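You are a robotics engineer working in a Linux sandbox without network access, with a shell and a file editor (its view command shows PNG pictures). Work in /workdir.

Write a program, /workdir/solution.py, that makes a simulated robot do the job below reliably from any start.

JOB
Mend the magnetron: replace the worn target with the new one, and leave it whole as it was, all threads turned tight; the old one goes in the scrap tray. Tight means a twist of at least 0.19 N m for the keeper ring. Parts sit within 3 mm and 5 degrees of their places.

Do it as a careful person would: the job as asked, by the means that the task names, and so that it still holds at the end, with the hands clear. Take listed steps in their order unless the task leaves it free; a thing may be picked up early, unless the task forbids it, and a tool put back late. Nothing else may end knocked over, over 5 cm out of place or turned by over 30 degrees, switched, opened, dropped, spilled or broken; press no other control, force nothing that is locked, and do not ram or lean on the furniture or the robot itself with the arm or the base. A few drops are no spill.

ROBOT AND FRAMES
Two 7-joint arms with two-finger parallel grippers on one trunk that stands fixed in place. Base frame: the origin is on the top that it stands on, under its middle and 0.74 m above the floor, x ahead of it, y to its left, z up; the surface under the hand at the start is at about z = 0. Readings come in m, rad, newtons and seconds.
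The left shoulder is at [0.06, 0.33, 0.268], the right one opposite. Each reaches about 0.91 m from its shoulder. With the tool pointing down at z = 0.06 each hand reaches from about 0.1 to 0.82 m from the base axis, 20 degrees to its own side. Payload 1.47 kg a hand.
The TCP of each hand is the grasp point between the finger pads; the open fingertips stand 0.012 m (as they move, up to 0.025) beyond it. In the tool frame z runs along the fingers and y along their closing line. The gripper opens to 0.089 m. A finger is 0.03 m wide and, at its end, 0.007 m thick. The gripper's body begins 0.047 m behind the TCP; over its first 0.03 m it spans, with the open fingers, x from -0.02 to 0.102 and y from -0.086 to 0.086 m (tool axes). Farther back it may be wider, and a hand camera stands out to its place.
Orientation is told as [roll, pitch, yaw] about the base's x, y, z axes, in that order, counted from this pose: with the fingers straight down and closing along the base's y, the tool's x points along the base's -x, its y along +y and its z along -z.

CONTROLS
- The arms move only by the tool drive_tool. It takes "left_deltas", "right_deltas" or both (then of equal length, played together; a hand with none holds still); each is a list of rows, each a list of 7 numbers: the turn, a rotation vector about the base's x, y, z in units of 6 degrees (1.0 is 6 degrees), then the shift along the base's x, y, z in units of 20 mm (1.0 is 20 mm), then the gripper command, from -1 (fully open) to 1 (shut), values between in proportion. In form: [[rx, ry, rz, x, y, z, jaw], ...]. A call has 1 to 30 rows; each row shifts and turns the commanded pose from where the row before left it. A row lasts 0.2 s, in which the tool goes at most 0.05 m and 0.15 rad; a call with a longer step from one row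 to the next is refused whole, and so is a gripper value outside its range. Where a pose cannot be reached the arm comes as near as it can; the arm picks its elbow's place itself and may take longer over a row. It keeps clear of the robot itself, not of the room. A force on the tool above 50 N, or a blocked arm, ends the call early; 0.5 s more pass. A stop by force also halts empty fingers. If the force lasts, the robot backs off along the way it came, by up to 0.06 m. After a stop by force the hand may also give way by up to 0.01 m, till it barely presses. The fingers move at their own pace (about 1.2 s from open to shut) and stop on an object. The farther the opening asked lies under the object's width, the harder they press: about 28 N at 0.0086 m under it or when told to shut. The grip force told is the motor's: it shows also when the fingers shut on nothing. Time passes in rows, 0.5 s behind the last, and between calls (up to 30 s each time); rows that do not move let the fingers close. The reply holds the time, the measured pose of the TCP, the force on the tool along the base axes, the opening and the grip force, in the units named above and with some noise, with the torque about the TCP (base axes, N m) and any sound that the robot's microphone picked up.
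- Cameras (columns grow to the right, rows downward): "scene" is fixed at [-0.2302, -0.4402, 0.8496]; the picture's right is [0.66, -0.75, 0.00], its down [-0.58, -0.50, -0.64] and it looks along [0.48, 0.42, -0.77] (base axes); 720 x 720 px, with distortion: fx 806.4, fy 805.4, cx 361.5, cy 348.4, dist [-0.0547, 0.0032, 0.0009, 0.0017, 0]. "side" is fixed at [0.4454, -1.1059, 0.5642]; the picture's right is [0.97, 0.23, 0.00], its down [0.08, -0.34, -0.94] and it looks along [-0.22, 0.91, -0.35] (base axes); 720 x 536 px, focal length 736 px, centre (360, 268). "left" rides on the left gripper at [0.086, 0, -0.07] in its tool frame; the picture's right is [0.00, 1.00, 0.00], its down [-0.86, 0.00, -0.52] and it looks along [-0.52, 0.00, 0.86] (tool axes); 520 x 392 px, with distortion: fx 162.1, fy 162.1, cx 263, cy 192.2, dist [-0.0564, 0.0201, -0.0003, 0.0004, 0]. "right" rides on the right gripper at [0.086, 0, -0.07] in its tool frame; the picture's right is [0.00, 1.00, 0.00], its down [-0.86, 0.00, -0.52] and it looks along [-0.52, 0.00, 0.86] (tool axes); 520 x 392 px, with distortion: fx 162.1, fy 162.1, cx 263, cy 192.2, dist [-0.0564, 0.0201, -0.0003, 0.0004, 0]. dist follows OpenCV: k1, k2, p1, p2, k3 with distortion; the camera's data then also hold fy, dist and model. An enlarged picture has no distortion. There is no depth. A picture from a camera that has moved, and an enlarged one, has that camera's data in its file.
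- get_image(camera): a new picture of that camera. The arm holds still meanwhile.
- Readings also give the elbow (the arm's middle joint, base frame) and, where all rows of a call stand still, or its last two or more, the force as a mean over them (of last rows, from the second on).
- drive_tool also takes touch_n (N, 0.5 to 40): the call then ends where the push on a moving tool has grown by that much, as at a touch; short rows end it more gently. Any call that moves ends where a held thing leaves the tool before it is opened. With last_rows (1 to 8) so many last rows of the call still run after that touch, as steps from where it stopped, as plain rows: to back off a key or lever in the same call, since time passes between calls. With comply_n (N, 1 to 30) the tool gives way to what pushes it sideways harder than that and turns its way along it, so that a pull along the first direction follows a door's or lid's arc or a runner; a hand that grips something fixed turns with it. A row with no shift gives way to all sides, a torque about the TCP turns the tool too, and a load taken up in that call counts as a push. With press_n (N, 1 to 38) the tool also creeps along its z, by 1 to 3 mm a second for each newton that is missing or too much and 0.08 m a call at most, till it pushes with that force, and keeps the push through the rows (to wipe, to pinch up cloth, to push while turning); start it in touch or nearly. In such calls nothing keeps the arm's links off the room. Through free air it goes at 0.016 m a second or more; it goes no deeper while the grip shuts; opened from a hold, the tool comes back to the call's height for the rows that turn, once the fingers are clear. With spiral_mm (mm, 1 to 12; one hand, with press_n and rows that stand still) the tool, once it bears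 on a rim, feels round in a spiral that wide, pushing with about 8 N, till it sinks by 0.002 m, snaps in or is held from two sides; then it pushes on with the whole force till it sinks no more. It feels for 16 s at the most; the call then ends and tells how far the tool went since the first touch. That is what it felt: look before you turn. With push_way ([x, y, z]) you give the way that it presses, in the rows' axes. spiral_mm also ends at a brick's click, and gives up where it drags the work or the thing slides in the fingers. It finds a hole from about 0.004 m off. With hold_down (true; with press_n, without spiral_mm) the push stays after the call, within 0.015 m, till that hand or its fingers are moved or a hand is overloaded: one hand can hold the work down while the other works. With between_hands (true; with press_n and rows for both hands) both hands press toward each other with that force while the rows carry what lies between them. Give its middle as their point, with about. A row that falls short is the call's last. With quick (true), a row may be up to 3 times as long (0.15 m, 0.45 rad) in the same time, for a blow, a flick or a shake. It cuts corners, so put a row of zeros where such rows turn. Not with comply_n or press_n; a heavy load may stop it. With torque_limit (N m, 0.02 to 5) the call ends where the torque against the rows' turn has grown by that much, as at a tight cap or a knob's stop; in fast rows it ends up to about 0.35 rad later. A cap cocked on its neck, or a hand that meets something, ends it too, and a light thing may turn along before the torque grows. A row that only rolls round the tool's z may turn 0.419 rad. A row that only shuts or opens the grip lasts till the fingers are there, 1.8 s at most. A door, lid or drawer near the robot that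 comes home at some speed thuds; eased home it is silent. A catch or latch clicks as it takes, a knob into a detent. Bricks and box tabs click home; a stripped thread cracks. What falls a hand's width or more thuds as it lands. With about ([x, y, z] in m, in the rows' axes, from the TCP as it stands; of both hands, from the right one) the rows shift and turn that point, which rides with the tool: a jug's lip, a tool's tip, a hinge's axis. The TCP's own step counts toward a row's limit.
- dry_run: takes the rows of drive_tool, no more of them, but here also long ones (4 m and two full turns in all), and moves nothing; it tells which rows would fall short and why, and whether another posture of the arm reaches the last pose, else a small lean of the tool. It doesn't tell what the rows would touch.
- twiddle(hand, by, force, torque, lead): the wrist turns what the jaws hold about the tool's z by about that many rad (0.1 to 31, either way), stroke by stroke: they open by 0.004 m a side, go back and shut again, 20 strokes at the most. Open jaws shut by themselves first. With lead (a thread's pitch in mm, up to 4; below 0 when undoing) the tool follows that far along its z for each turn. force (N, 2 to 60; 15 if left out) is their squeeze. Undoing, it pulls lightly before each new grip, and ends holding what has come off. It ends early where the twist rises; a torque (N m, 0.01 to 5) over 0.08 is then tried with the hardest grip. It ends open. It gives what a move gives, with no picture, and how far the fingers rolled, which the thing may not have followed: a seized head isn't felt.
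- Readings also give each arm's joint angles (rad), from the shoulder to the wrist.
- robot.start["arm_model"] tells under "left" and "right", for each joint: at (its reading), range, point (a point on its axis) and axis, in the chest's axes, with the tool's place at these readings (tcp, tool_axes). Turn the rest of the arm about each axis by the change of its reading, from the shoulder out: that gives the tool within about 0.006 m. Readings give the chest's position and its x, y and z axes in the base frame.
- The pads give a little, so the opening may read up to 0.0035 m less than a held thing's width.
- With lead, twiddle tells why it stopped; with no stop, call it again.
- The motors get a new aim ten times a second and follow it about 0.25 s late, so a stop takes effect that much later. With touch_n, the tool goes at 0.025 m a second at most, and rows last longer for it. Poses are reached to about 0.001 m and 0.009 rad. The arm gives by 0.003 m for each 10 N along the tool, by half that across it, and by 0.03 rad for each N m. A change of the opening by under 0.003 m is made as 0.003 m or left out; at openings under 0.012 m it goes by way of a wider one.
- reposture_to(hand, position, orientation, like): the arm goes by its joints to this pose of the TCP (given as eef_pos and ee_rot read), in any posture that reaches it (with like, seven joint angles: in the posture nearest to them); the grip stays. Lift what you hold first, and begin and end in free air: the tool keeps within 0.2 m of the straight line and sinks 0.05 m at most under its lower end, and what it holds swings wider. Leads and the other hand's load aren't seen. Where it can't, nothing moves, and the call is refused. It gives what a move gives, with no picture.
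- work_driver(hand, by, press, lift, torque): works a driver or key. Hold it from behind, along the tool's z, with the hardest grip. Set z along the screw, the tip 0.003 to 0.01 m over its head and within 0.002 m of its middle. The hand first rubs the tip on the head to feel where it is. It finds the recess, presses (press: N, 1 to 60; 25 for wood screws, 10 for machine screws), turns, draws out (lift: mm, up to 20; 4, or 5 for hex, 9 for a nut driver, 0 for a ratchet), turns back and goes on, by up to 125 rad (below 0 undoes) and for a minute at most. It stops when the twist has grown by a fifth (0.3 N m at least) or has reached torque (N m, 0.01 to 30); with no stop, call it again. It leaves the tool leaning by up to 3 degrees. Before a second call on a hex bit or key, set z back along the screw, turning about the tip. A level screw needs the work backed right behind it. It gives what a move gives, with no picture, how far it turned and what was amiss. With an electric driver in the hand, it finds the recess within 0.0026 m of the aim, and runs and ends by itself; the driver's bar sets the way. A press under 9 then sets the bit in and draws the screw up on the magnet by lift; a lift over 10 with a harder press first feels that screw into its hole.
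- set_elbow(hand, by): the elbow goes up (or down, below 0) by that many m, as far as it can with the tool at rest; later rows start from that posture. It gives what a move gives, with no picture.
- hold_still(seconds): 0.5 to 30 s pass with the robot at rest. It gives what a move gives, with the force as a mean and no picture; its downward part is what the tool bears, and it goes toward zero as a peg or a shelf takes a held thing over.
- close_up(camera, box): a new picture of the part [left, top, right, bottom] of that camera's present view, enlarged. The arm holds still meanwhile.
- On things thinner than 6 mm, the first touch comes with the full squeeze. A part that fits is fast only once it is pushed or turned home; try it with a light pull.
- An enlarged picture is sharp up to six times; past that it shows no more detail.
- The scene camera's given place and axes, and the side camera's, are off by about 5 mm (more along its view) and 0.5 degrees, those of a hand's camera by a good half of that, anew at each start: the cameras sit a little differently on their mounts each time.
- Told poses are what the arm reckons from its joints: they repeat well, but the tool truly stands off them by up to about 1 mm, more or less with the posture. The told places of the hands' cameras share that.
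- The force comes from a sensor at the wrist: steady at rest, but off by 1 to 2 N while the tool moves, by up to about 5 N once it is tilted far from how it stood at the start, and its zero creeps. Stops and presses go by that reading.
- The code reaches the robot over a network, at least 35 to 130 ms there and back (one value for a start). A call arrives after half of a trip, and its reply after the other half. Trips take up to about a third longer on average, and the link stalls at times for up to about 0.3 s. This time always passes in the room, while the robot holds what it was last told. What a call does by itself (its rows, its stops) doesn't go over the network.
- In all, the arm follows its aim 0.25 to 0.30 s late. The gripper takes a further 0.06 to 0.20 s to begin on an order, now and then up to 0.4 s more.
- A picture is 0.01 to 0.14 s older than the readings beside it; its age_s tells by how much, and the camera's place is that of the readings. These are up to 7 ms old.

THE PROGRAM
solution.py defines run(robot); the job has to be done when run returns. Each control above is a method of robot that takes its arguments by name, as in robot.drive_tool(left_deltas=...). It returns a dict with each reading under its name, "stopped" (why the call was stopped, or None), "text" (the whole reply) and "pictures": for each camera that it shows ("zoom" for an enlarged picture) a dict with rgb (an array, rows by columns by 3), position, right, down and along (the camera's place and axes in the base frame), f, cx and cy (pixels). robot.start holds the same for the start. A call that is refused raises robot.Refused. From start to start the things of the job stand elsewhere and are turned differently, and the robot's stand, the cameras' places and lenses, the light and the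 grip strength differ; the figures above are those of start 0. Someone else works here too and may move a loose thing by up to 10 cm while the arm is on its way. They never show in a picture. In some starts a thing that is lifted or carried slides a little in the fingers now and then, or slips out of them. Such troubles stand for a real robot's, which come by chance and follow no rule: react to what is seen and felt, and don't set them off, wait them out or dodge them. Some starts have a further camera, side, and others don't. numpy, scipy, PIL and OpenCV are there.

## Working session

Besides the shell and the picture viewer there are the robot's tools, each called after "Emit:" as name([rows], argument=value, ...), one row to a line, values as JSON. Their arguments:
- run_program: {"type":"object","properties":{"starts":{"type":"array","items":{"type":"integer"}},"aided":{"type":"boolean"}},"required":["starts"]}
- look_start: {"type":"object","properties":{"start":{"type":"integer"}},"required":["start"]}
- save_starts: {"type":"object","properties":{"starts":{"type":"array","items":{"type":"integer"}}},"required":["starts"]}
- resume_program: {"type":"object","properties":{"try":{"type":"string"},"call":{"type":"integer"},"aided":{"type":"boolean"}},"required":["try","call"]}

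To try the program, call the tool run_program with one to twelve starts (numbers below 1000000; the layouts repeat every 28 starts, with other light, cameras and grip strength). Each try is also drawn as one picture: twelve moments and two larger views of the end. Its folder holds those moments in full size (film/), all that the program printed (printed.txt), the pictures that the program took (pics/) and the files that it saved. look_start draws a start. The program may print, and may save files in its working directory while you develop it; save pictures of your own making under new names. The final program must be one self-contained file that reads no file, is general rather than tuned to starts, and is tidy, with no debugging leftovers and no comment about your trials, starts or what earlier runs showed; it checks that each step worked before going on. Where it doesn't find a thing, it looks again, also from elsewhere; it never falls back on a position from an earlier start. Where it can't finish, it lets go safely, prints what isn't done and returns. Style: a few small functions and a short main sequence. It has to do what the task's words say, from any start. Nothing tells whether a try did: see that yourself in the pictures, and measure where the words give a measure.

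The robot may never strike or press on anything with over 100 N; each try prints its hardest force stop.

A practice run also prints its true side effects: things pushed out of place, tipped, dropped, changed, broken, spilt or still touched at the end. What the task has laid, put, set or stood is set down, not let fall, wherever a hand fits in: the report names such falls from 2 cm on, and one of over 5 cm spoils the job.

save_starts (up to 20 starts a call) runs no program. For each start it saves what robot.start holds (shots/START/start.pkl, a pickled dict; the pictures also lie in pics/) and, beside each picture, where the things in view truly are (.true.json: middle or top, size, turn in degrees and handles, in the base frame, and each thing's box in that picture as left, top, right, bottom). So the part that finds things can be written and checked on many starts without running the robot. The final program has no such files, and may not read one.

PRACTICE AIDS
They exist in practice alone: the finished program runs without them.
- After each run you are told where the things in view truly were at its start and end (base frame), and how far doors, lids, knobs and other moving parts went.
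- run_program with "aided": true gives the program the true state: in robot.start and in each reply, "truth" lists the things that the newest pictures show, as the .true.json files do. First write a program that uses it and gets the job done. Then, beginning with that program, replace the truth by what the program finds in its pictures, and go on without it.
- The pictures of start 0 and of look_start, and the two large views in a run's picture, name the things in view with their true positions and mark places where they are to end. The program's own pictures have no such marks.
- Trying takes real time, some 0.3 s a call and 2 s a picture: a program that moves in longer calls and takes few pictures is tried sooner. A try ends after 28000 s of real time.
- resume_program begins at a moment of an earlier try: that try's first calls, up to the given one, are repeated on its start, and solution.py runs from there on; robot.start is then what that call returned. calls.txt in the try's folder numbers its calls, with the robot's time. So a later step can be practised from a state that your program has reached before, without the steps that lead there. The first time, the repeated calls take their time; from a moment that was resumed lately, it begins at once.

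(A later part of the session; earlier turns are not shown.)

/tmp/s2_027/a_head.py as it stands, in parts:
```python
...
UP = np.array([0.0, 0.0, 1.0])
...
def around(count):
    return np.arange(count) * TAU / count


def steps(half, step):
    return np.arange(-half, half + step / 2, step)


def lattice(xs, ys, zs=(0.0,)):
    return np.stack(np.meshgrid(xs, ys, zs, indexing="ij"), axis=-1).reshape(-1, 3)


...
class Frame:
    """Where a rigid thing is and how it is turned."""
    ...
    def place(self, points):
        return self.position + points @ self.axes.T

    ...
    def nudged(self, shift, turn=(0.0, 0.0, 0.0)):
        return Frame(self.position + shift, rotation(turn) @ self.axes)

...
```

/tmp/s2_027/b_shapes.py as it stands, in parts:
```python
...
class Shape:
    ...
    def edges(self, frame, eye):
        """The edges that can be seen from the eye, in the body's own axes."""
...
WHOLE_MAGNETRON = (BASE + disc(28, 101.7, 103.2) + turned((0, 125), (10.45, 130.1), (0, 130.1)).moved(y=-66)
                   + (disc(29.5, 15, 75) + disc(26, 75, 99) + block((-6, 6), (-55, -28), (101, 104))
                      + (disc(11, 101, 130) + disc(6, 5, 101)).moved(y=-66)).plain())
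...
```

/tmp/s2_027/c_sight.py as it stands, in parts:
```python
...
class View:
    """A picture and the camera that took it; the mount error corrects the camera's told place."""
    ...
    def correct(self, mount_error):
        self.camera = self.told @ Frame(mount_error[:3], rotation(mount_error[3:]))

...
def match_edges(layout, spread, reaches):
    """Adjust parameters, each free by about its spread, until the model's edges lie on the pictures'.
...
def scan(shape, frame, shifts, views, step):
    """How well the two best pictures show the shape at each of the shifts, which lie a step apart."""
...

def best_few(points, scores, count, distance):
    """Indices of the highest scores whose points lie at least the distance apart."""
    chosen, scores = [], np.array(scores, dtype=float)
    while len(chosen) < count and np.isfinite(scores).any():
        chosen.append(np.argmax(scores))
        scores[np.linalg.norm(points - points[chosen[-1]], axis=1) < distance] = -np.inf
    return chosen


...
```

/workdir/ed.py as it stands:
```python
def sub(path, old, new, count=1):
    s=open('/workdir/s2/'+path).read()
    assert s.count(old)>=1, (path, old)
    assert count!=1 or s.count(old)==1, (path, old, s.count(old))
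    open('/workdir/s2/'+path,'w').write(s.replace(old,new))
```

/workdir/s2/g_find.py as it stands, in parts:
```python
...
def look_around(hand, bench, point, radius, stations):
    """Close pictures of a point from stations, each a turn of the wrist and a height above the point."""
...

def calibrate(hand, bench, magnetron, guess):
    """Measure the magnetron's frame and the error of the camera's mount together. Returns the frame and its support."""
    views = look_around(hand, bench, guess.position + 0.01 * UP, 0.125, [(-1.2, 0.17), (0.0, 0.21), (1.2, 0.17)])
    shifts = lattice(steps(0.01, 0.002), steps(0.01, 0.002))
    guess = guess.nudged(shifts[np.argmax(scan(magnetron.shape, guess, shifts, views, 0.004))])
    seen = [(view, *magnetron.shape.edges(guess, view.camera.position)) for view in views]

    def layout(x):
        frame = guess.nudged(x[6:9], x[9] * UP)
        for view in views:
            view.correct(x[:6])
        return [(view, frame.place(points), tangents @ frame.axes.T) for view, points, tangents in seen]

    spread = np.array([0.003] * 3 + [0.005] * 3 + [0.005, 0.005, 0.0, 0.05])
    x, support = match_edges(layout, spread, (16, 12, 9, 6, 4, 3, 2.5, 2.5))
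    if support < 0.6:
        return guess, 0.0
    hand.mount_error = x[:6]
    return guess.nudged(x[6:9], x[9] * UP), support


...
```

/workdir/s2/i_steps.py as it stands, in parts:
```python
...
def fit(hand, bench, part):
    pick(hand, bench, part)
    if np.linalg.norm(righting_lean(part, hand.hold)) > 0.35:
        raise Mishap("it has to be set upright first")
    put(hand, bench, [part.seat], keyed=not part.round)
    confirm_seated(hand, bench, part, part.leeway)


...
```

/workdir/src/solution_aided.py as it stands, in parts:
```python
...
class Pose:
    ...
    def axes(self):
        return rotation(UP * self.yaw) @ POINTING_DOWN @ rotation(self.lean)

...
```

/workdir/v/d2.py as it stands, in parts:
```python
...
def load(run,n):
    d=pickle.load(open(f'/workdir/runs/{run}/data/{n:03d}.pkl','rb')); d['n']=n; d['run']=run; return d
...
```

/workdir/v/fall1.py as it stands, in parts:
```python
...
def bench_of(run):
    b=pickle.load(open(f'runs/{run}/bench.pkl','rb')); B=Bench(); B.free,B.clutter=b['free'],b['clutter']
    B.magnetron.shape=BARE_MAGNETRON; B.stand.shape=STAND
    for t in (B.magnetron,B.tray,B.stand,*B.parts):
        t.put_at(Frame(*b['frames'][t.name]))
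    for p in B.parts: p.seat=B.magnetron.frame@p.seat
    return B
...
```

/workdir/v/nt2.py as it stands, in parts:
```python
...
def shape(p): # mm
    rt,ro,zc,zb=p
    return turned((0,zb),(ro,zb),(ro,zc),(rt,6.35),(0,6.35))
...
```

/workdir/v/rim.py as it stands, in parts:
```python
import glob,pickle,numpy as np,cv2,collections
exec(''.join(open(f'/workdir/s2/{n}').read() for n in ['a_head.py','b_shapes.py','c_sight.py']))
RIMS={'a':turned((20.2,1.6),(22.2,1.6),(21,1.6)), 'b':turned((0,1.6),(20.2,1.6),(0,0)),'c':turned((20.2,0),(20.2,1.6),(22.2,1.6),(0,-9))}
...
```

```bash
cd /workdir; cat s2/h_handle.py s2/i_steps.py
```

```text
# --------------------------------------------------------------------- handling

LEANS = (0, 0.08, -0.08, 0.16, -0.16, 0.3, -0.3, 0.45, -0.45, 0.75, 1.1)    # a positive one lifts the camera
CARRY_HEIGHT = 0.033
SHOVE = 0.06


def righting_lean(part, hold):
    """The lean of the tool at which a part held like this is upright."""
    x, y, z = hold.axes[:, 2] * (-1 if part.either_way_up and hold.axes[2, 2] > 0 else 1)
    return np.array([-y, np.arctan2(x, -z), 0])


def crowding(pose, width, relief):
    """A cost for how near the hand comes to other things; infinite if more than the fingers would touch."""
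    body = pose.frame.place(hand_body(width))
    if relief.gap(body) < 0.003:
        return np.inf
    return (min(0.5, 30 * lack(0.01, relief.gap(body, roomy=True)))
            + min(0.1, 10 * lack(0, relief.gap(pose.frame.place(fingers(width)), roomy=True))))


def grasp_option(hand, part, relief, side, lean, shift):
    """The cost and pose of a grasp across the part's side direction, as deep as the surroundings allow."""
    closing, axis = part.frame.axes @ heading(side), part.frame.axes[:, 2]
    if abs(closing[2]) > 0.35:
        return np.inf, None
    down = unit(closing * closing[2] - UP)
    axes = np.column_stack([np.cross(closing, down), closing, down]) @ rotation([0, lean, 0])
    along, half, tip = abs(axis @ axes[:, 2]), part.middle[2], tip_length(part.width)
    waist, reach = part.frame.place(half * UP), part.reach + 0.008 * (1 - along)
    frame = Frame(waist + axes @ [shift, 0, reach - tip], axes)
    frame = frame.nudged(UP * lack(-0.0005, relief.gap(frame.place(fingers(part.width)))))
    x, _, z = frame.local(waist)
    overlap = tip - z + half * along
    on_arm = not part.round and part.frame.local(frame.place(fingers(part.width)))[:, 2].min() < 0.004
    if abs(x) > 0.013 or overlap < 0.002 or on_arm:
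        return np.inf, None
    pose, righting = hand.stance(frame), righting_lean(part, part.frame.seen_from(frame))[1]
    cost = (2 * lack(1, overlap / (reach + half * along)) + abs(lean) + 2 * abs(closing[2]) + 30 * abs(x)
            + 0.5 * abs(righting) + 4 * abs(righting - np.clip(righting, min(LEANS), max(LEANS)))
            + 0.1 * abs(wrap(side - (side if part.grip_side is None else part.grip_side))))
    return cost + crowding(pose, part.width, relief), pose


def approach(hand, bench, part):
    """Hover over the part, looking for it if need be. Returns the pose in which to grasp it."""
    for _ in range(4):
        if part.lost:
            find(hand, bench, part)
        relief, options = bench.relief(part), []
        for grasp in product(around(36 if part.round else 2), LEANS, (0, 0.006, -0.006, 0.011, -0.011)):
            cost, pose = grasp_option(hand, part, relief, *grasp)
            if np.isfinite(cost):
                options.append((cost, pose.shifted(0.03 * UP), [pose], grasp))
        hand.opening = part.width + PLAY
        *_, grasp = hand.go_to_best(options, bench.relief())
        before, frame = part.frame, see(hand, part, part.frame)
        if frame is None:
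            part.lost = True
            continue
        part.put_at(frame)
        cost, pose = grasp_option(hand, part, relief, *grasp)
        if np.isfinite(cost) and frame.seen_from(before).tilt < 0.1 and hand.aim.angle_to(pose) < 0.3:
            part.grip_side = grasp[0]
            return pose
    raise Mishap("it does not show clearly")


def close_on(hand, bench, part, pose):
    """Go down round the part and shut the fingers on it."""
    hand.move(pose.at(hand.aim.position[2]))
    hand.settle(pose.position)
    if hand.feel_down(pose.position[2], 0.02, 4) < 0.003:
        hand.grip(0)
        if hand.grips(part):
            return
        hand.grip(part.width + PLAY)
    hand.rise(bench.relief())
    part.grip_side = (part.grip_side or 0) + 1.0
    raise Mishap("the fingers did not get round it")


def check_hold(hand):
    """See how the part now sits in the fingers."""
    frame = see(hand, hand.load, hand.pose.frame @ hand.hold)
    if not hand.grips(hand.load):
        raise Mishap("it slipped out of the fingers")
    if frame is not None:
        hand.hold = frame.seen_from(hand.pose.frame)


def shove_options(hand, bench, part):
    """Ways for the shut fingertips to push the part along: from behind it, or from within its hole."""
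    relief, with_part, tips = bench.relief(part), bench.relief(), fingers(0.0, 0.0)
    room = signed_distance(~bench.free | relief.covered)
    body, stretch = part.frame.place(part.shape.skin[::7]), np.linspace(0, SHOVE, 13)[:, None, None]
    for angle, turn, lean, behind in product(around(24), around(4), (0, 0.4, 0.75, 1.1), (0.011, 0.02, 0.03, -0.022)):
        way = heading(angle)
        back = at_height(part.centre, 0.1) - way * (np.max((part.centre - body) @ way) + behind)
        tool = Pose(np.zeros(3), angle + turn, np.array([0, lean, 0])).frame
        tool = tool.nudged(back - tool.place(tip_length(0.0) * UP))
        swept = tool.place(tips) + stretch * way
        sink = min(with_part.gap(swept[0]), relief.gap(swept).min()) - 0.001
        bite = sink - with_part.gap(swept).min()
        start = hand.stance(tool.nudged(-sink * UP))
        end, blocked = start.shifted(SHOVE * way), relief.overlap(body + stretch[4:] * way).max()
        cost = (lean + 0.5 * np.cos(turn) ** 2 + 100 * lack(0.005, bite) + 5 * blocked
                + 15 * lack(part.radius + 0.04, room.flat[np.argmin(apart(GRID, part.centre + SHOVE * way))])
                + np.sin(part.frame.tilt) * (1 - abs(way @ part.frame.axes[:, 2]))
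                + crowding(start, 0.0, with_part) + crowding(end, 0.0, relief))
        if bite > 0.002 and blocked < 0.4 and np.isfinite(cost):
            yield cost, start.shifted(0.03 * UP), [start, end]


def shove(hand, bench, part):
    """Push a part that the fingers cannot get round toward open room."""
    find(hand, bench, part)
    _, _, (start, end) = hand.go_to_best(list(shove_options(hand, bench, part)), bench.relief())
    hand.grip(0)
    if hand.feel_down(start.position[2], 0.02, 4) > 0.0005:
        hand.move(hand.aim.shifted(0.001 * UP))
    hand.move(end.at(hand.aim.position[2]), 0.02, touch_n=8)
    hand.move(hand.aim.shifted(0.003 * unit(start.position - end.position)))
    part.frame, part.lost = part.frame.nudged(at_height(hand.position - start.position, 0)), True
    hand.move(hand.aim.shifted(0.06 * UP), 0.03)


def pick(hand, bench, part):
    """Take the part and lift it straight out of where it sits."""
    part.misses += 1
    if part.misses % 3 == 0 and not part.is_seat(part.frame):
        shove(hand, bench, part)
    close_on(hand, bench, part, approach(hand, bench, part))
    part.misses = 0
    hand.load, hand.hold, hand.sounds = part, part.frame.seen_from(hand.pose.frame), ""
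    outline = hand.pose.frame.place(hand.outline())
    rise = max(0.013 - bench.relief(part).gap(outline, roomy=True), CARRY_HEIGHT - outline[:, 2].min())
    hand.move(hand.aim.shifted(rise * UP), 0.02)
    check_hold(hand)


def placing_pose(hand, place, yaw, relief):
    """The pose in which the held part, as upright as the hand can lean, or else the fingertips come to rest."""
    part = hand.load
    lean = np.clip(righting_lean(part, hand.hold), [-0.3, min(LEANS), 0], [0.3, max(LEANS), 0])
    tool = Pose(np.zeros(3), yaw, lean).frame
    held = tool @ hand.hold
    foot = at_height(held.place(part.middle), held.place(part.shape.points)[:, 2].min())
    tool = tool.nudged(at_height(place.place(part.middle), place.position[2]) - foot)
    return hand.stance(tool.nudged(UP * lack(0, relief.gap(tool.place(fingers(part.width))))))


def matching_yaw(hand, place):
    """The yaw of the tool at which the held part is turned like the place."""
    return hand.pose.yaw + wrap(place.turn - (hand.pose.frame @ hand.hold).turn)


def put(hand, bench, places, keyed=False):
    """Carry the held part to one of the places, lower it there by feel and let go."""
    part, relief, options = hand.load, bench.relief(hand.load), []
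    for (rank, place), turn in product(enumerate(places), [0.0] if keyed else wrap(around(36))):
        pose = placing_pose(hand, place, matching_yaw(hand, place) + turn, relief)
        cost = 0.3 * rank + 0.1 * abs(turn) + crowding(pose, part.width, relief)
        if np.isfinite(cost):
            options.append((cost, pose.shifted(lack(CARRY_HEIGHT, place.position[2]) * UP), [pose], place))
    *_, place = hand.go_to_best(options, relief)
    check_hold(hand)
    pose = placing_pose(hand, place, matching_yaw(hand, place) if keyed else hand.aim.yaw, relief)
    hand.move(pose.at(hand.aim.position[2]), 0.03)
    hand.settle(pose.position)
    above = hand.aim
    hand.feel_down(pose.position[2] - 0.003, 0.01, 4)
    if hand.position[2] > pose.position[2] + 0.005 and place is part.seat:
        hand.drive([hand.aim] * 2, press_n=8, spiral_mm=3, push_way=[0, 0, -1])
    if hand.position[2] > pose.position[2] + 0.005:
        hand.move(above, 0.02)
        bench.free &= apart(GRID, place.place(part.middle)) > part.radius
        raise Mishap("it does not go down")
    release(hand, bench, place)


def release(hand, bench, place):
    """Open the fingers, so that the part settles on the place, and draw them up."""
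    part, held = hand.load, hand.pose.frame @ hand.hold
    part.put_at(held.nudged(UP * (place.position[2] + 0.001 - held.place(part.shape.points)[:, 2].min())))
    hand.grip(part.width + PLAY)
    hand.rise(bench.relief())


def park(hand, bench):
    part = hand.load
    part.frame = hand.pose.frame @ hand.hold
    put(hand, bench, bench.parking(part, hand.shoulder))


def empty_hand(hand, bench):
    """Set down what is still in the fingers, or note that it is gone."""
    part = hand.load
    if part:
        hand.rest()
        hand.rest()
        if hand.grips(part):
            return park(hand, bench)
        part.frame, part.lost = hand.pose.frame @ hand.hold, True
        hand.grip(part.width + PLAY)
        hand.rise(bench.relief())


# ------------------------------------------------------------------- the thread

PITCH = 0.001
TIGHT = 0.30            # N m


def loosening_stroke(hand, sweep):
    """Turn the ring out by one stroke. Returns True if it then follows a light pull."""
    hand.move(hand.aim.shifted(0, sweep), turn_speed=1.0)
    hand.rest()
    down, height = hand.aim, hand.position[2]
    hand.move(down.at(height + 0.003), 0.01)
    hand.rest()
    free = hand.position[2] > height + 0.0009
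    hand.move(down, 0.01)
    return free


def tightening_stroke(hand, sweep):
    """Turn the ring in by one stroke. Returns True once it has taken the full twist."""
    hand.move(hand.aim.shifted(-0.001 * UP))
    hand.rest()
    zero = hand.reading("torque")[2]
    if hand.move(hand.aim.shifted(0, sweep), turn_speed=0.8, torque_limit=0.2):
        return False
    twists = []
    while len(twists) < 12 and max(twists, default=0) < TIGHT:
        hand.move(hand.aim.shifted(0, -0.04))
        hand.rest()
        twists.append(hand.reading("torque")[2] - zero)
    return max(twists) > 0.8 * TIGHT


def turn_ring(hand, bench, ring, way, stroke):
    """Turn the ring (way 1 undoes it) stroke by stroke, in the widest sweep for which the hand has room."""
    grasp = Pose(ring.frame.place((ring.middle[2] - ring.reach + tip_length(ring.width)) * UP), 0.0)
    relief, options = bench.relief(ring), []
    for half, yaw in product((0.96, 0.7, 0.45), hand.easy_yaw(grasp.position) + steps(2, 0.2)):
        poses = [grasp.shifted(0, yaw + way * turn) for turn in np.linspace(-half, half, 9)]
        cost = max(crowding(pose, ring.width, relief) for pose in poses) - 2 * half
        if np.isfinite(cost):
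            options.append((cost, poses[0].shifted(0.03 * UP), poses, 2 * way * half))
    hand.opening = ring.width + PLAY
    _, _, (first, *_), sweep = hand.go_to_best(options, bench.relief())
    close_on(hand, bench, ring, first)
    start = hand.aim
    for _ in range(int(6 * TAU / abs(sweep))):
        finished = stroke(hand, sweep)
        hand.grip(ring.width + PLAY)
        lead = PITCH * sweep / TAU * UP
        start, ring.frame = start.shifted(lead), ring.frame.nudged(lead)
        if finished:
            return hand.rise(bench.relief())
        hand.move(hand.aim.at(start.position[2]))
        hand.move(start, turn_speed=2.0)
        hand.grip(0)
        if not hand.grips(ring):
            break
    hand.grip(ring.width + PLAY)
    hand.rise(bench.relief())
    raise Mishap("its thread does not run")


def loosen(hand, bench, ring):
    """If the ring is on the cathode, turn it until it is free."""
    if ring.lost:
        find(hand, bench, ring)
    if ring.is_seat(ring.frame):
        turn_ring(hand, bench, ring, 1, loosening_stroke)


# ---------------------------------------------------------------------- the job

def confirm_seated(hand, bench, part, limits=HOME):
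    """Look from two sides whether the part sits in its seat."""
    aside, height, tilt = limits
    views = look_around(hand, bench, part.seat.place(part.middle), part.radius + 0.015, [(-0.7, 0.07), (0.7, 0.07)])
    frame, support = measure(part, part.seat.nudged(height * UP), views)
    part.lost = support < SEEN
    part.frame = part.seat if part.lost else frame
    off = part.frame.seen_from(part.seat)
    if (part.lost or np.linalg.norm(off.position[:2]) > aside or off.position[2] > height or off.tilt > tilt
            or not part.round and abs(off.turn) > 0.06):
        raise Mishap("it does not sit in its place")


def take_off(hand, bench, part):
    pick(hand, bench, part)
    park(hand, bench)
    locate(hand, bench, part)
    if apart(part.centre, bench.magnetron.frame.position) < 0.1:
        raise Mishap("it is still on the magnetron")


def unscrew(hand, bench, ring):
    loosen(hand, bench, ring)
    take_off(hand, bench, ring)


def locate_tray(hand, bench):
    frame, support = examine(hand, bench, bench.tray, bench.tray.frame)
    bench.tray.put_at(frame) if support > bench.tray.sure else find(hand, bench, bench.tray)


def scrap(hand, bench, part):
    locate_tray(hand, bench)
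    try:
        pick(hand, bench, part)
    except Mishap:
        if hand.load is None and bench.in_tray(part):
            return
        raise
    shifts = [np.zeros(3), *(0.018 * heading(around(4)))]
    put(hand, bench, [Frame(bench.tray.frame.place(shift + TRAY_FLOOR * UP)) for shift in shifts])
    locate(hand, bench, part)
    locate_tray(hand, bench)
    if not bench.in_tray(part):
        raise Mishap("it is not in the tray")


def fit(hand, bench, part):
    pick(hand, bench, part)
    if np.linalg.norm(righting_lean(part, hand.hold)) > 0.35:
        raise Mishap("it has to be set upright first")
    put(hand, bench, [part.seat], keyed=not part.round)
    confirm_seated(hand, bench, part, part.leeway)


def screw_on(hand, bench, ring):
    loosen(hand, bench, ring)
    fit(hand, bench, ring)
    turn_ring(hand, bench, ring, -1, tightening_stroke)
    confirm_seated(hand, bench, ring, (0.002, 0.002, 0.04))


def press_on(hand, bench, part):
    """Fit the part, then push on its top with the fingertips until it snaps home."""
    fit(hand, bench, part)
    top = part.seat.position[2] + 2 * part.middle[2] + tip_length(part.push_opening)
    pushes = [Pose(at_height(part.seat.position, top), hand.aim.yaw + turn) for turn in steps(3, 0.3)]
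    hand.go_to_best([(0.1 * hand.aim.angle_to(pose), pose, [pose.at(top - 0.01)]) for pose in pushes], bench.relief())
    hand.grip(part.push_opening)
    above = hand.aim
    hand.feel_down(top, 0.015, 4)
    home = "snap" in hand.sounds
    while not home and hand.position[2] > top - 0.004 and hand.aim.position[2] > top - 0.025:
        hand.move(hand.aim.shifted(-0.002 * UP), 0.005)
        home = "snap" in hand.sounds or hand.reading("ft_force")[2] > 36
    hand.move(above, 0.03)
    confirm_seated(hand, bench, part)
    if not home:
        raise Mishap("it did not snap home")


def persist(hand, bench, step, part):
    """Do a step, beginning anew with an empty hand after each mishap."""
    for _ in range(12):
        try:
            empty_hand(hand, bench)
            straighten(hand, bench)
            return step(hand, bench, part)
        except Mishap as mishap:
            print(f"{part.name}: {mishap}")
    raise Failure(f"the {part.name} went wrong too often")


def withdraw(hand, bench):
    """Set down what the hand still holds, and lift it clear."""
    try:
        empty_hand(hand, bench)
    except Mishap:
        if hand.load:
            width, hand.load = hand.load.width, None
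            hand.feel_down(0.0, 0.015, 4)
            hand.grip(width + PLAY)
    hand.move(hand.aim.at(max(hand.aim.position[2], 0.26)))


def run(robot):
    hand, bench = Hand(robot, "left"), Bench()
    shutter, chimney, shield, ring, worn, new = bench.parts
    todo = [(take_off, shutter), (take_off, chimney), (take_off, shield), (unscrew, ring), (scrap, worn),
            (fit, new), (screw_on, ring), (press_on, shield), (fit, chimney), (press_on, shutter)]
    try:
        stand_aside(Hand(robot, "right"), bench)
        survey(hand, bench)
        while todo:
            persist(hand, bench, *todo[0])
            todo.pop(0)
        print("The magnetron is mended.")
    except (Failure, Mishap, robot.Refused) as failure:
        print(f"Stopped: {failure}. Not done:",
              "; ".join(f"{step.__name__.replace('_', ' ')} the {part.name}" for step, part in todo))
    withdraw(hand, bench)
```

```bash
cd /workdir; cat s2/z_dev.py; cat build2.sh; cat v/lg.py; cat v/surv.py; ls runs | tail -30; cat ed.py
```

```text
# ---- development aids (not in the final program)
import os, pickle, functools, traceback, time as _time
_LOG = open('log.txt', 'w'); _S = dict(n=0, tag=[], truth={}, call=0)
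np.set_printoptions(suppress=True, linewidth=200)
def _log(*a): print(*a, file=_LOG, flush=True)
def _fmt(f):
    return None if f is None else f"[{' '.join(f'{1000*v:.1f}' for v in f.position)}] tilt {np.degrees(f.tilt):.1f} turn {np.degrees(f.turn):.1f}"
class _Proxy:
    def __init__(self, robot): self._r = robot; self.start = robot.start; self.Refused = robot.Refused
    def __getattr__(self, name):
        def call(**kw):
            _S['call'] += 1
            try: r = getattr(self._r, name)(**kw)
            except self.Refused as e: _log('   REFUSED', name, e); raise
            opts = ' '.join(f'{k}={v}' for k, v in kw.items() if not k.endswith('deltas'))
            rows = next((len(v) for k, v in kw.items() if k.endswith('deltas')), '')
            h = 'right' if 'right_deltas' in kw or kw.get('hand') == 'right' else 'left'
            if name == 'dry_run':
                if 'every row is in reach' not in r['text']: _log('   dry', r['text'][:160].replace('\n', ' '))
            elif name in ('get_image', 'close_up'):
                _S['n'] += 1; os.makedirs('data', exist_ok=True)
                for t in r.get('truth') or []: _S['truth'][t['name']] = t
                pickle.dump(dict(picture=list(r['pictures'].values())[0], truth=r.get('truth'), tag=' '.join(_S['tag']), mount_error=_S['hand'].mount_error, pose=_S['hand'].pose.frame.position), open(f"data/{_S['n']:03d}.pkl", 'wb'))
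                _log(f"   #{_S['call']} pic {_S['n']}")
            else:
                extra = [l for l in r['text'].split('\n') if not l.startswith(('clock', 'left_', 'right_', 'chest', 'left joints', 'right joints', 'stops so far'))]
                _log(f"   #{_S['call']} {r['clock']} {name[:5]} {rows} p={r[h+'_eef_pos']} r={r[h+'_ee_rot']} F={r[h+'_ft_force']} T={r[h+'_torque']} w={r[h+'_width']} g={r[h+'_finger_force']} q={[round(v, 1) for v in r[h+'_joint angles']]} e={r[h+'_elbow'][2]:.2f}", opts, ' | '.join(extra)[:260])
            return r
        return call
def _wrap(name):
    f = globals()[name]
    @functools.wraps(f)
    def g(*a, **k):
        things = [x.name for x in a if isinstance(x, Thing)]
        for x in a:
            if isinstance(x, Hand) and x.name == 'left': _S['hand'] = x
            if isinstance(x, Bench): _S['bench'] = x
        _S['tag'].append(' '.join([name] + things * (len(_S['tag']) == 0 or name in ('find',))))
        _log('==', ' > '.join(_S['tag']), *[_fmt(x) for x in a if isinstance(x, Frame)])
        try:
            r = f(*a, **k)
            if name in ('examine', 'calibrate'): _log('->', name, _fmt(r[0]), f's={r[1]:.2f}', 'mount', np.round(1000 * _S['hand'].mount_error, 1))
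            if name == 'survey': pickle.dump(dict(free=a[1].free, clutter=a[1].clutter, frames={t.name: (t.frame.position, t.frame.axes) for t in a[1].others(None)}), open('bench.pkl', 'wb'))
            return r
        except (Mishap, Failure) as e: _log('!!', name, type(e).__name__, e); raise
        finally: _S['tag'].pop()
    globals()[name] = g
for _n in 'shove survey find examine calibrate overview approach close_on check_hold pick put release park empty_hand turn_ring confirm_seated unscrew take_off scrap fit screw_on press_on withdraw'.split(): _wrap(_n)
_measure = measure
def measure(thing, guess, views):
    f, s = _measure(thing, guess, views); t = _S['truth'].get(thing.name.replace(' on its stand', ''))
    d = ' '.join(f'{1000*v:.1f}' for v in f.position - guess.position)
    _log(f'measure {thing.name}: {_fmt(f)} s={s:.2f} d=({d})', '' if not t else f"| true {t['centre']} z{t['foot_top_z']} yaw {t['yaw']} tilt {t['tilt']}")
    return f, s
_rest = resting_frames
def resting_frames(thing, views, spots, step, relief):
    f = _rest(thing, views, spots, step, relief)
    if step > 0.004: _log('cands', len(spots), *[f'{_fmt(x)};' for x in distinct(thing, f, 3)])
    return f
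_match = match_edges
def match_edges(layout, spread, reaches):
    x, s = _match(layout, spread, reaches)
    if len(spread) == 10: _log('calibration', np.round(1000 * x, 1), round(s, 2))
    return x, s
_best = Hand.go_to_best
def _go(self, options, relief):
    o = _best(self, options, relief); p = o[2][0] if o[2] else o[1]
    _log(f'chose cost {o[0]:.2f} strain {self.strain(p):.2f} of {len(options)} at {np.round(p.position, 4)} yaw {p.yaw:.2f} lean {np.round(p.lean, 2)}', *[np.round(x, 3) for x in o[3:] if not isinstance(x, Frame)])
    return o
Hand.go_to_best = _go
_run = run
def run(robot):
    try: _run(_Proxy(robot))
    except Exception: _log(traceback.format_exc()); print(traceback.format_exc()[-1200:])
    _log('cpu', _time.process_time())
# build2.sh [dev]
cd /workdir; cat s2/[a-i]_*.py > solution.py; [ "$1" = dev ] && cat s2/z_dev.py >> solution.py; [ -n "$2" ] && cat "$2" >> solution.py; python -m py_compile solution.py; wc -l solution.py
# lg.py run pattern before after : compact log round the n-th match
import sys,re
run,pat,b,a=sys.argv[1],sys.argv[2],int(sys.argv[3]),int(sys.argv[4]); n=int(sys.argv[5]) if len(sys.argv)>5 else 0
L=open(f'/workdir/runs/{run}/log.txt').read().split('\n'); i=[k for k,l in enumerate(L) if re.search(pat,l)][n]
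for l in L[max(0,i-b):i+a]:
    l=re.sub(r' q=\[.*?\] e=\S+','',l); l=re.sub(r'r=\[\S+ \S+ (\S+)\]',r'y=\1',l); l=re.sub(r'T=\[\S+ \S+ (\S+)\]',r'Tz=\1',l)
    l=re.sub(r'stopped in row (\d+) \(left hand\): ',r'STOP\1 ',l).replace('the force on the tool changed by as much as was asked','touch'); l=re.sub(r'; the commanded pose.*','',l).replace(', ',' ').replace('hand=left by=0.3 left hand out of reach approached as far as the arm can: row 1','')
    if l.startswith('=='): l='== '+l[3:].split(' > ')[-1]
    print(l.strip()[:190])
from fall1 import *
def go(run):
    B0=bench_of(run); B=Bench(); views=[View(load(run,n)['picture']) for n in (1,2,3,4)]
    B.free=free_cells(views); B.map_clutter(); out=run
    class H: shoulder=np.array([0.06,0.33,0])
    for thing,true in ((B.magnetron,B0.magnetron),(B.tray,B0.tray),(B.stand,B0.stand)):
        t0=time.time()
        inset=-signed_distance(~free_cells(views)); cells=(inset>thing.radius/2-0.03)&(inset<0.1)
        F=[f for fr in sightings(H,B,thing,views,cells) for f in distinct(thing,fr,3)]
        d=[apart(f.position,true.frame.position) for f in F]
        out+=f' | rank {np.argmin(d)} off {1000*min(d):.0f} dz {1000*F[np.argmin(d)].position[2]:.0f} turn {np.degrees(wrap(F[np.argmin(d)].turn-true.frame.turn)):.0f} t{time.time()-t0:.0f}'
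        thing.put_at(true.frame); thing.shape=true.shape
        if thing is B.magnetron:
            for p,q in zip(B.parts[:5],B0.parts): p.seat=q.seat; p.put_at(q.seat)
            for v in views: v.correct(load(run,8)['mount_error'])
            B.free=free_cells(views)
        B.map_clutter()
    return out
if __name__=='__main__':
    from multiprocessing import Pool
    runs=sorted(os.path.basename(r) for p in sys.argv[1:] for r in glob.glob(f'runs/{p}_start*'))
    with Pool(2) as p:
        for o in p.imap(go,runs): print(o,flush=True)
024_start51
024_start53
024_start57
024_start62
024_start66
025_start66
026_start112
026_start113
026_start115
026_start117
026_start118
026_start120
026_start121
026_start122
026_start123
026_start124
026_start125
026_start126
027_start112
027_start118
027_start127
027_start129
027_start130
027_start135
027_start142
027_start144
027_start147
027_start156
027_start159
027_start161
def sub(path, old, new, count=1):
    s=open('/workdir/s2/'+path).read()
    assert s.count(old)>=1, (path, old)
    assert count!=1 or s.count(old)==1, (path, old, s.count(old))
    open('/workdir/s2/'+path,'w').write(s.replace(old,new))
```

```bash
cd /workdir; grep -h -E "calibrat|cands" runs/027_start135/log.txt | head -20; echo; for r in runs/02[67]_start*; do echo $r $(grep -h -E "^calibration" $r/log.txt | awk '{print $NF}' | tr '\n' ' ') $(grep -h -E "^-> calibrate" $r/log.txt | tail -1| cut -c13-120); done; cat fall1.py | head -30
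```

```text
cands 2262 [215.0 -20.0 0.0] tilt 0.0 turn 180.0; [225.0 160.0 0.0] tilt 0.0 turn 0.0; [230.0 180.0 0.0] tilt 0.0 turn -90.0;
== survey > find magnetron > calibrate [215.0 -20.0 0.0] tilt 0.0 turn 180.0
calibration [-0.8 -0.9 -9.3 -0.6  4.   2.6  0.2 -0.2 -0.   4.4] 0.66
-> calibrate [209.2 -20.2 0.0] tilt 0.0 turn -179.7 s=0.66 mount [-0.8 -0.9 -9.3 -0.6  4.   2.6]
cands 3941 [215.0 180.0 0.0] tilt 0.0 turn 0.0; [220.0 160.0 0.0] tilt 0.0 turn 0.0; [235.0 180.0 0.0] tilt 0.0 turn 0.0;
cands 4659 [335.0 -215.0 0.0] tilt 0.0 turn 0.0; [330.0 -195.0 0.0] tilt 0.0 turn 0.0; [20.0 10.0 0.0] tilt 0.0 turn 0.0;

runs/026_start112 0.76 [209.9 -19.6 0.0] tilt 0.0 turn 0.0 s=0.76 mount [ 2.1 0.3 0.7 0.8 3.2 -2.9]
runs/026_start113 0.78 [210.7 -19.6 0.0] tilt 0.0 turn 0.0 s=0.78 mount [2.6 1.5 1.7 5.7 6.8 3.8]
runs/026_start115 0.75 [209.0 -20.6 0.0] tilt 0.0 turn -0.1 s=0.75 mount [-0.4 1. -2.1 5.9 0.2 -3.8]
runs/026_start117 0.78 [259.7 229.9 0.0] tilt 0.0 turn 0.3 s=0.78 mount [-2.2 -0.8 4.3 0.5 3.7 2.8]
runs/026_start118 0.74 [261.2 230.1 0.0] tilt 0.0 turn -0.1 s=0.74 mount [-0.5 -0.6 -3.9 -0.7 0.3 0.5]
runs/026_start120 0.78 [209.4 -19.8 0.0] tilt 0.0 turn -0.0 s=0.78 mount [-2.3 -2.3 -4.6 5.6 0.1 0.2]
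runs/026_start121 0.75 [259.4 130.2 0.0] tilt 0.0 turn -0.2 s=0.75 mount [ 0.6 1.8 2.3 6. -2.9 0.2]
runs/026_start122 0.77 [210.0 -19.9 0.0] tilt 0.0 turn 0.2 s=0.77 mount [ 3.3 3.9 -0.8 2.1 -1.4 1.1]
runs/026_start123 0.79 [210.6 -69.1 0.0] tilt 0.0 turn 0.4 s=0.79 mount [ 0. 2. -1.9 3.7 4.5 3.2]
runs/026_start124 0.74 [259.4 130.2 0.0] tilt 0.0 turn 0.0 s=0.74 mount [-0.9 -1.1 4. 1.3 0.4 -0.5]
runs/026_start125 0.75 [260.0 130.1 0.0] tilt 0.0 turn -0.2 s=0.75 mount [-1.8 -1.9 1.6 -0.6 -2.9 2. ]
runs/026_start126 0.74 [259.7 130.0 0.0] tilt 0.0 turn -0.1 s=0.74 mount [ 0.6 1.2 -0.1 4.8 4.3 4.7]
runs/027_start112 0.75 [209.7 -19.6 0.0] tilt 0.0 turn -0.3 s=0.75 mount [2.5 0.2 0.6 0.6 0.6 2.1]
runs/027_start118 0.75 [261.3 230.0 0.0] tilt 0.0 turn 0.1 s=0.75 mount [-0.8 -0.6 -4.1 -1.1 1.9 -0.6]
runs/027_start127 0.76 [259.6 229.8 0.0] tilt 0.0 turn 0.2 s=0.76 mount [ 2.3 -0.6 2.8 3.9 4.7 -3.2]
runs/027_start129 0.74 [259.4 130.3 0.0] tilt 0.0 turn 0.3 s=0.74 mount [2.5 0.4 3.4 8.9 6.2 0.8]
runs/027_start130 0.76 [210.7 -119.3 0.0] tilt 0.0 turn 0.4 s=0.76 mount [ 1. -0.9 -0.9 4.3 8.4 2.3]
runs/027_start135 0.66 [209.2 -20.2 0.0] tilt 0.0 turn -179.7 s=0.66 mount [-0.8 -0.9 -9.3 -0.6 4. 2.6]
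runs/027_start142 0.78 [210.1 -19.6 0.0] tilt 0.0 turn 0.2 s=0.78 mount [-2.9 0. -0.6 2.8 1.4 0.9]
runs/027_start144 0.77 [209.8 -120.3 0.0] tilt 0.0 turn -0.1 s=0.77 mount [ 1.6 4.9 1.3 -1.2 1.2 0.8]
runs/027_start147 0.78 [209.8 -120.1 0.0] tilt 0.0 turn -0.2 s=0.78 mount [ 0.2 1.5 -2.4 0.6 3.9 1.5]
runs/027_start156 0.78 [159.3 -169.8 0.0] tilt 0.0 turn -0.7 s=0.78 mount [ 2.9 -1. 3.9 5.4 -7.9 15.7]
runs/027_start159 0.74 [260.2 230.0 0.0] tilt 0.0 turn -0.0 s=0.74 mount [ 1.4 -0.4 7.8 4.8 3.6 1.3]
runs/027_start161 0.78 [210.6 -20.2 0.0] tilt 0.0 turn 0.0 s=0.78 mount [ 1.6 1. -0.4 2.2 1.4 2.5]cat: fall1.py: No such file or directory
```

```bash
cd /workdir; ls v; cat v/fall1.py | head -40
```

```text
benchmap.py
bolt.py
bolts.py
cal.pkl
cal1.py
cal2.pkl
cal2.py
cal3.py
cases.py
cmp.py
copper.py
crop.py
crop2.py
d2.py
edges.py
exall.py
exstat.py
fall1.py
find1.py
find2.py
free1.py
hull.py
lg.py
look1.py
meas1.py
meas2.py
moved.py
nt1.py
nt2.py
nt3.py
p2.py
p3.py
p4.py
park.py
plan.py
prof.py
prof2.py
rank.py
rank2.py
rank3.py
rankall.py
rim.py
seat.py
surv.py
tomo.py
import os; os.environ['MODS']='a_head b_shapes c_sight d_things e_bench f_hand g_find'
from d2 import *
import time
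def bench_of(run):
    b=pickle.load(open(f'runs/{run}/bench.pkl','rb')); B=Bench(); B.free,B.clutter=b['free'],b['clutter']
    B.magnetron.shape=BARE_MAGNETRON; B.stand.shape=STAND
    for t in (B.magnetron,B.tray,B.stand,*B.parts):
        t.put_at(Frame(*b['frames'][t.name]))
    for p in B.parts: p.seat=B.magnetron.frame@p.seat
    return B
def fm(f): return f"{np.round(1000*f.position,1)} ax {np.round(f.axes[:,2],2)}"
def V(run,*ns): return [View(d['picture'],d['mount_error']) for d in (load(run,n) for n in ns)]
if __name__=='__main__':
    run='018_start21'; B=bench_of(run); sh,ch,S=B.parts[:3]
    sh.put_at(Frame(np.array([.301,-.247,0]),rotation(UP*1.47))); ch.put_at(Frame(np.array([.22,-.17,0]))); S.lost=True
    views=V(run,29,30,31); cells=apart(GRID,np.array([.127,-.096]))<0.14
    for o in B.rivals(S): cells&=apart(GRID,o.centre)>0.7*o.radius
    alone=signed_distance(B.relief(S).covered)>S.radius/2
    for region in (cells&alone,cells&~alone&(B.clutter==0)):
        t0=time.time(); F,sc=resting_frames(S,views,GRID[region],CELL,B.relief(S,False))
        for k in best_few(np.array([f.place(S.middle) for f in F]),sc,3,0.02): print(np.round(1000*F[k].place(S.middle)),fm(F[k]),round(sc[k],2))
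        print(time.time()-t0)
    views=V(run,34,35); t0=time.time()
    spots=np.array([.175,-.195,0])+lattice(steps(0.015,0.0025),steps(0.015,0.0025))
    F,sc=resting_frames(S,views,spots,0.0025,B.relief(S,False))
    for k in np.argsort(-sc)[:6]:
        f,s=measure(S,F[k],views); print(round(sc[k],2),fm(F[k]),'->',fm(f),np.round(1000*f.place(S.middle),1),round(s,2))
    print(time.time()-t0)
```

```bash
cd /workdir; cat v/d2.py; python - <<'E'
from ed import sub
sub('g_find.py','''def calibrate(hand, bench, magnetron, guess):
    """Measure the magnetron's frame and the error of the camera's mount together. Returns the frame and its support."""
    views = look_around(hand, bench, guess.position + 0.01 * UP, 0.125, [(-1.2, 0.17), (0.0, 0.21), (1.2, 0.17)])
    shifts = lattice(steps(0.01, 0.002), steps(0.01, 0.002))
    guess = guess.nudged(shifts[np.argmax(scan(magnetron.shape, guess, shifts, views, 0.004))])
    seen = [(view, *magnetron.shape.edges(guess, view.camera.position)) for view in views]

    def layout(x):
        frame = guess.nudged(x[6:9], x[9] * UP)
        for view in views:
            view.correct(x[:6])
        return [(view, frame.place(points), tangents @ frame.axes.T) for view, points, tangents in seen]

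    spread = np.array([0.003] * 3 + [0.005] * 3 + [0.005, 0.005, 0.0, 0.05])
    x, support = match_edges(layout, spread, (16, 12, 9, 6, 4, 3, 2.5, 2.5))
    if support < 0.6:
        return guess, 0.0
    hand.mount_error = x[:6]
    return guess.nudged(x[6:9], x[9] * UP), support
''','''def calibrate(hand, bench, magnetron, guess):
    """Measure the magnetron's frame and the error of the camera's mount together. Returns the frame and its support.

    Its base looks much the same when turned half round, so both ways are tried.
    """
    views = look_around(hand, bench, guess.position + 0.01 * UP, 0.125, [(-1.2, 0.17), (0.0, 0.21), (1.2, 0.17)])
    shifts = lattice(steps(0.01, 0.002), steps(0.01, 0.002))
    shift = shifts[np.argmax(scan(magnetron.shape, guess, shifts, views, 0.004))]
    frame, support, error = max((refine_with_mount(magnetron.shape, guess.nudged(shift, turn * UP), views)
                                 for turn in around(2)), key=lambda fit: fit[1])
    if support < 0.6:
        return guess, 0.0
    hand.mount_error = error
    return frame, support
''')
sub('c_sight.py','''def best_few(''','''def refine_with_mount(shape, frame, views):
    """Like refine for a thing that stands on the top, but also returns the error of the camera's mount."""
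    seen = [(view, *shape.edges(frame, view.camera.position)) for view in views]

    def layout(x):
        moved = frame.nudged(x[6:9], x[9] * UP)
        for view in views:
            view.correct(x[:6])
        return [(view, moved.place(points), tangents @ moved.axes.T) for view, points, tangents in seen]

    spread = np.array([0.003] * 3 + [0.005] * 3 + [0.005, 0.005, 0.0, 0.05])
    x, support = match_edges(layout, spread, (16, 12, 9, 6, 4, 3, 2.5, 2.5))
    return frame.nudged(x[6:9], x[9] * UP), support, x[:6]


def best_few(''')
E
cat > v/cal4.py <<'E'
from fall1 import *
def go(run):
    try:
        B0=bench_of(run)
        ns=[n for n in range(1,30) if os.path.exists(f'runs/{run}/data/{n:03d}.pkl') and 'calibrate' in load(run,n)['tag']][-3:]
        views=[View(load(run,n)['picture']) for n in ns]
    except Exception as e: return f'{run} skip'
    g=Frame(np.round(B0.magnetron.frame.position/0.005)*0.005); out=run
    shifts = lattice(steps(0.01, 0.002), steps(0.01, 0.002))
    shift = shifts[np.argmax(scan(WHOLE_MAGNETRON, g, shifts, views, 0.004))]
    for turn in around(2):
        f,s,e=refine_with_mount(WHOLE_MAGNETRON,g.nudged(shift,turn*UP),views)
        out+=f' | s {s:.2f} {np.round(1000*e,1)}'
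    return out
if __name__=='__main__':
    from multiprocessing import Pool
    np.set_printoptions(suppress=True,linewidth=200)
    runs=sorted(os.path.basename(r) for p in sys.argv[1:] for r in glob.glob(f'runs/{p}_start*'))
    with Pool(2) as p:
        for o in p.imap(go,runs): print(o,flush=True)
E
time python v/cal4.py 024 026 027
```

```text
import glob,pickle,sys,json,os
sys.path.insert(0,'/workdir'); os.chdir('/workdir')
for _f in os.environ.get('MODS','a_head b_shapes c_sight').split(): exec(compile(open(f'/workdir/s2/{_f}.py').read(),_f,'exec'))
import lay
np.set_printoptions(suppress=True,linewidth=170)
RUNS=['012_start1','013_start5','013_start2','013_start8']+[f'016_start{s}' for s in (0,2,5,6,7,8,9,21,23,26)]
def load(run,n):
    d=pickle.load(open(f'/workdir/runs/{run}/data/{n:03d}.pkl','rb')); d['n']=n; d['run']=run; return d
def loadall(run): return [load(run,int(f[-7:-4])) for f in sorted(glob.glob(f'/workdir/runs/{run}/data/*.pkl'))]
def tru(d,name):
    for t in d['truth'] or []:
        if t['name']==name: return t
def centre_of(run): return np.append(lay.xy(lay.layout(int(run.split('start')[1]) % 28), 'chimney', 'ground shield'), 0)
def draw(view,pts,scale=1,col=(255,0,0),im=None):
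    if im is None:
        im=np.clip(view.rgb,0,255).astype(np.uint8).copy()
        if scale!=1: im=cv2.resize(im,None,fx=scale,fy=scale,interpolation=cv2.INTER_CUBIC if scale>1 else cv2.INTER_AREA)
    for q in view.project(np.reshape(pts,(-1,3))):
        q=(q+0.5)*scale-0.5
        if np.all(abs(q)<5000): cv2.circle(im,(int(round(q[0])),int(round(q[1]))),1 if scale>1 else 0,col,-1)
    return im
def label(im,t): cv2.putText(im,t,(3,14),0,0.45,(255,255,0),1); return im
def save(ims,nc,name='my/t.png'):
    ims=list(ims)
    while len(ims)%nc: ims.append(ims[0]*0)
    cv2.imwrite(name,np.vstack([np.hstack(ims[i:i+nc]) for i in range(0,len(ims),nc)])[...,::-1])
def ortho(v,c,half,res):
    g=np.arange(-half,half,res); P=np.stack(np.meshgrid(c[0]-g,c[1]-g,[c[2]],indexing='ij'),-1)[:,:,0]
    return sample(v.rgb,v.project(P)).astype(np.uint8)
024_start28 | s 0.75 [ 0.3  1.1  5.3 -1.1 -0.8 -0.8] | s 0.64 [ 0.4  0.2  5.  -4.6 -1.4 -1.1]
024_start32 | s 0.79 [ 2.  -1.5  0.1  5.2  4.5 -1.4] | s 0.69 [ 2.  -2.3 -0.2  2.3  4.1  0.2]
024_start33 | s 0.76 [-1.8 -0.4  9.4  7.4 -3.7 -2.1] | s 0.65 [-1.8 -0.8  9.3  6.1 -3.4 -3. ]
024_start37 | s 0.75 [-0.3  1.   0.4  4.9 -0.3  0.7] | s 0.68 [-0.3  0.4  0.1  2.4 -0.2  0.1]
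024_start46 | s 0.76 [ 0.8 -4.4  1.   2.7  2.5 -0.7] | s 0.68 [ 0.6 -5.   0.9  0.5  3.1  0.1]
024_start48 | s 0.78 [ 2.8 -0.5  3.7  5.6  0.6 -0.9] | s 0.68 [ 3.  -0.9  3.6  4.2 -0.3 -0.9]
024_start50 | s 0.76 [-0.2  2.1  4.4  3.  -1.5 -0.7] | s 0.68 [-0.1  1.9  4.3  1.9 -1.8 -1.1]
024_start51 | s 0.76 [ 1.1  0.5  7.   2.7 -1.   1.7] | s 0.67 [ 1.1 -0.2  6.9  0.3 -0.9  0.4]
024_start53 | s 0.76 [-1.   2.3 -0.4  2.5  5.6  3.8] | s 0.68 [-0.9  1.8 -0.6  0.4  5.1  3.9]
024_start57 | s 0.75 [1.2 0.8 6.4 1.3 0.1 1. ] | s 0.67 [ 1.2  0.4  6.3 -0.1 -0.3  2.1]
024_start62 | s 0.76 [ 1.   0.8 -3.1  2.9  3.2  0.9] | s 0.67 [ 1.   0.4 -3.   2.   2.9  0.8]
024_start66 | s 0.76 [ 0.7 -0.4  0.   3.3 -0.8  4.1] | s 0.65 [ 0.7 -1.2 -0.1  0.4 -0.5  2.7]
026_start112 | s 0.75 [ 2.1  0.3  0.7  0.7  3.2 -2.9] | s 0.65 [ 2.3 -0.5  0.6 -2.2  1.9 -1.4]
026_start113 | s 0.78 [2.6 1.5 1.7 5.7 6.8 3.7] | s 0.67 [2.6 0.7 1.4 2.5 6.3 4.3]
026_start115 | s 0.75 [-0.4  1.  -2.1  5.9  0.2 -3.8] | s 0.65 [-0.1  0.1 -2.3  2.9 -1.4 -2.5]
026_start117 | s 0.78 [-2.2 -0.8  4.3  0.5  3.7  2.8] | s 0.67 [-2.1 -1.2  4.2 -1.   3.3  2.5]
026_start118 | s 0.74 [-0.5 -0.6 -3.9 -0.7  0.3  0.5] | s 0.66 [-0.4 -1.2 -4.  -2.6 -0.2  0.4]
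026_start120 | s 0.78 [-2.3 -2.3 -4.6  5.8  0.1  0.4] | s 0.66 [-2.3 -3.1 -4.8  2.7 -0.1  0.5]
026_start121 | s 0.75 [ 0.6  1.8  2.3  6.  -2.9  0.2] | s 0.68 [ 0.7  1.3  2.   3.9 -3.3 -0.8]
026_start122 | s 0.77 [ 3.3  3.9 -0.8  2.1 -1.5  1.1] | s 0.68 [ 3.3  3.  -1.  -1.4 -1.3  0.5]
026_start123 | s 0.79 [ 0.   2.  -1.9  3.7  4.5  3.2] | s 0.67 [-0.2  1.2 -2.   0.8  5.   3.8]
026_start124 | s 0.75 [-0.9 -1.1  4.   1.3  0.4 -0.6] | s 0.65 [-0.7 -1.8  3.7 -1.4 -0.7 -0.1]
026_start125 | s 0.75 [-1.8 -1.9  1.6 -0.6 -2.9  2. ] | s 0.67 [-1.9 -2.5  1.4 -2.9 -2.3  0.9]
026_start126 | s 0.74 [ 0.5  1.1 -0.   4.5  4.7  4.6] | s 0.67 [ 0.6  0.5 -0.2  2.3  4.3  4.1]
027_start112 | s 0.76 [2.5 0.2 0.6 0.6 0.6 2.1] | s 0.65 [ 2.4 -0.5  0.6 -1.9  1.   1.3]
027_start118 | s 0.75 [-0.8 -0.6 -4.1 -1.1  1.9 -0.6] | s 0.67 [-0.6 -1.4 -4.3 -4.   1.  -0.4]
027_start127 | s 0.76 [ 2.3 -0.6  2.8  3.9  4.7 -3.2] | s 0.68 [ 2.4 -1.2  2.7  1.5  4.1 -3.6]
027_start129 | s 0.75 [2.5 0.4 3.4 8.9 6.2 0.8] | s 0.66 [ 2.8 -0.2  3.3  6.6  4.5  2.8]
027_start130 | s 0.76 [ 1.  -0.9 -0.9  4.3  8.4  2.3] | s 0.66 [ 0.6 -1.6 -1.   1.8  9.8  3. ]
027_start135 | s 0.76 [-0.7 -0.2 -9.   2.1  3.9  2.3] | s 0.66 [-0.8 -0.9 -9.3 -0.6  4.1  2.7]
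027_start142 | s 0.77 [-2.9  0.  -0.6  2.9  1.4  0.8] | s 0.67 [-3.  -0.7 -0.9  0.2  1.4  1.5]
027_start144 | s 0.77 [ 1.6  4.9  1.3 -1.2  1.2  0.8] | s 0.69 [ 1.5  4.1  1.1 -4.2  1.5  1.1]
027_start147 | s 0.78 [ 0.2  1.5 -2.4  0.6  3.9  1.5] | s 0.68 [ 0.2  0.6 -2.6 -2.7  3.7  1.1]
027_start156 | s 0.78 [ 2.9 -1.   3.9  5.4 -7.9 15.7] | s 0.70 [ 2.6 -1.9  3.7  2.6 -5.8  9.6]
027_start159 | s 0.74 [ 1.4 -0.4  7.8  4.8  3.6  1.3] | s 0.65 [ 1.7 -0.8  7.7  3.1  2.6  0.8]
027_start161 | s 0.78 [ 1.6  1.  -0.4  2.2  1.4  2.5] | s 0.67 [ 1.4  0.1 -0.7 -1.3  1.9  1.7]
real	0m9.774s
user	0m17.215s
sys	0m1.009s
```

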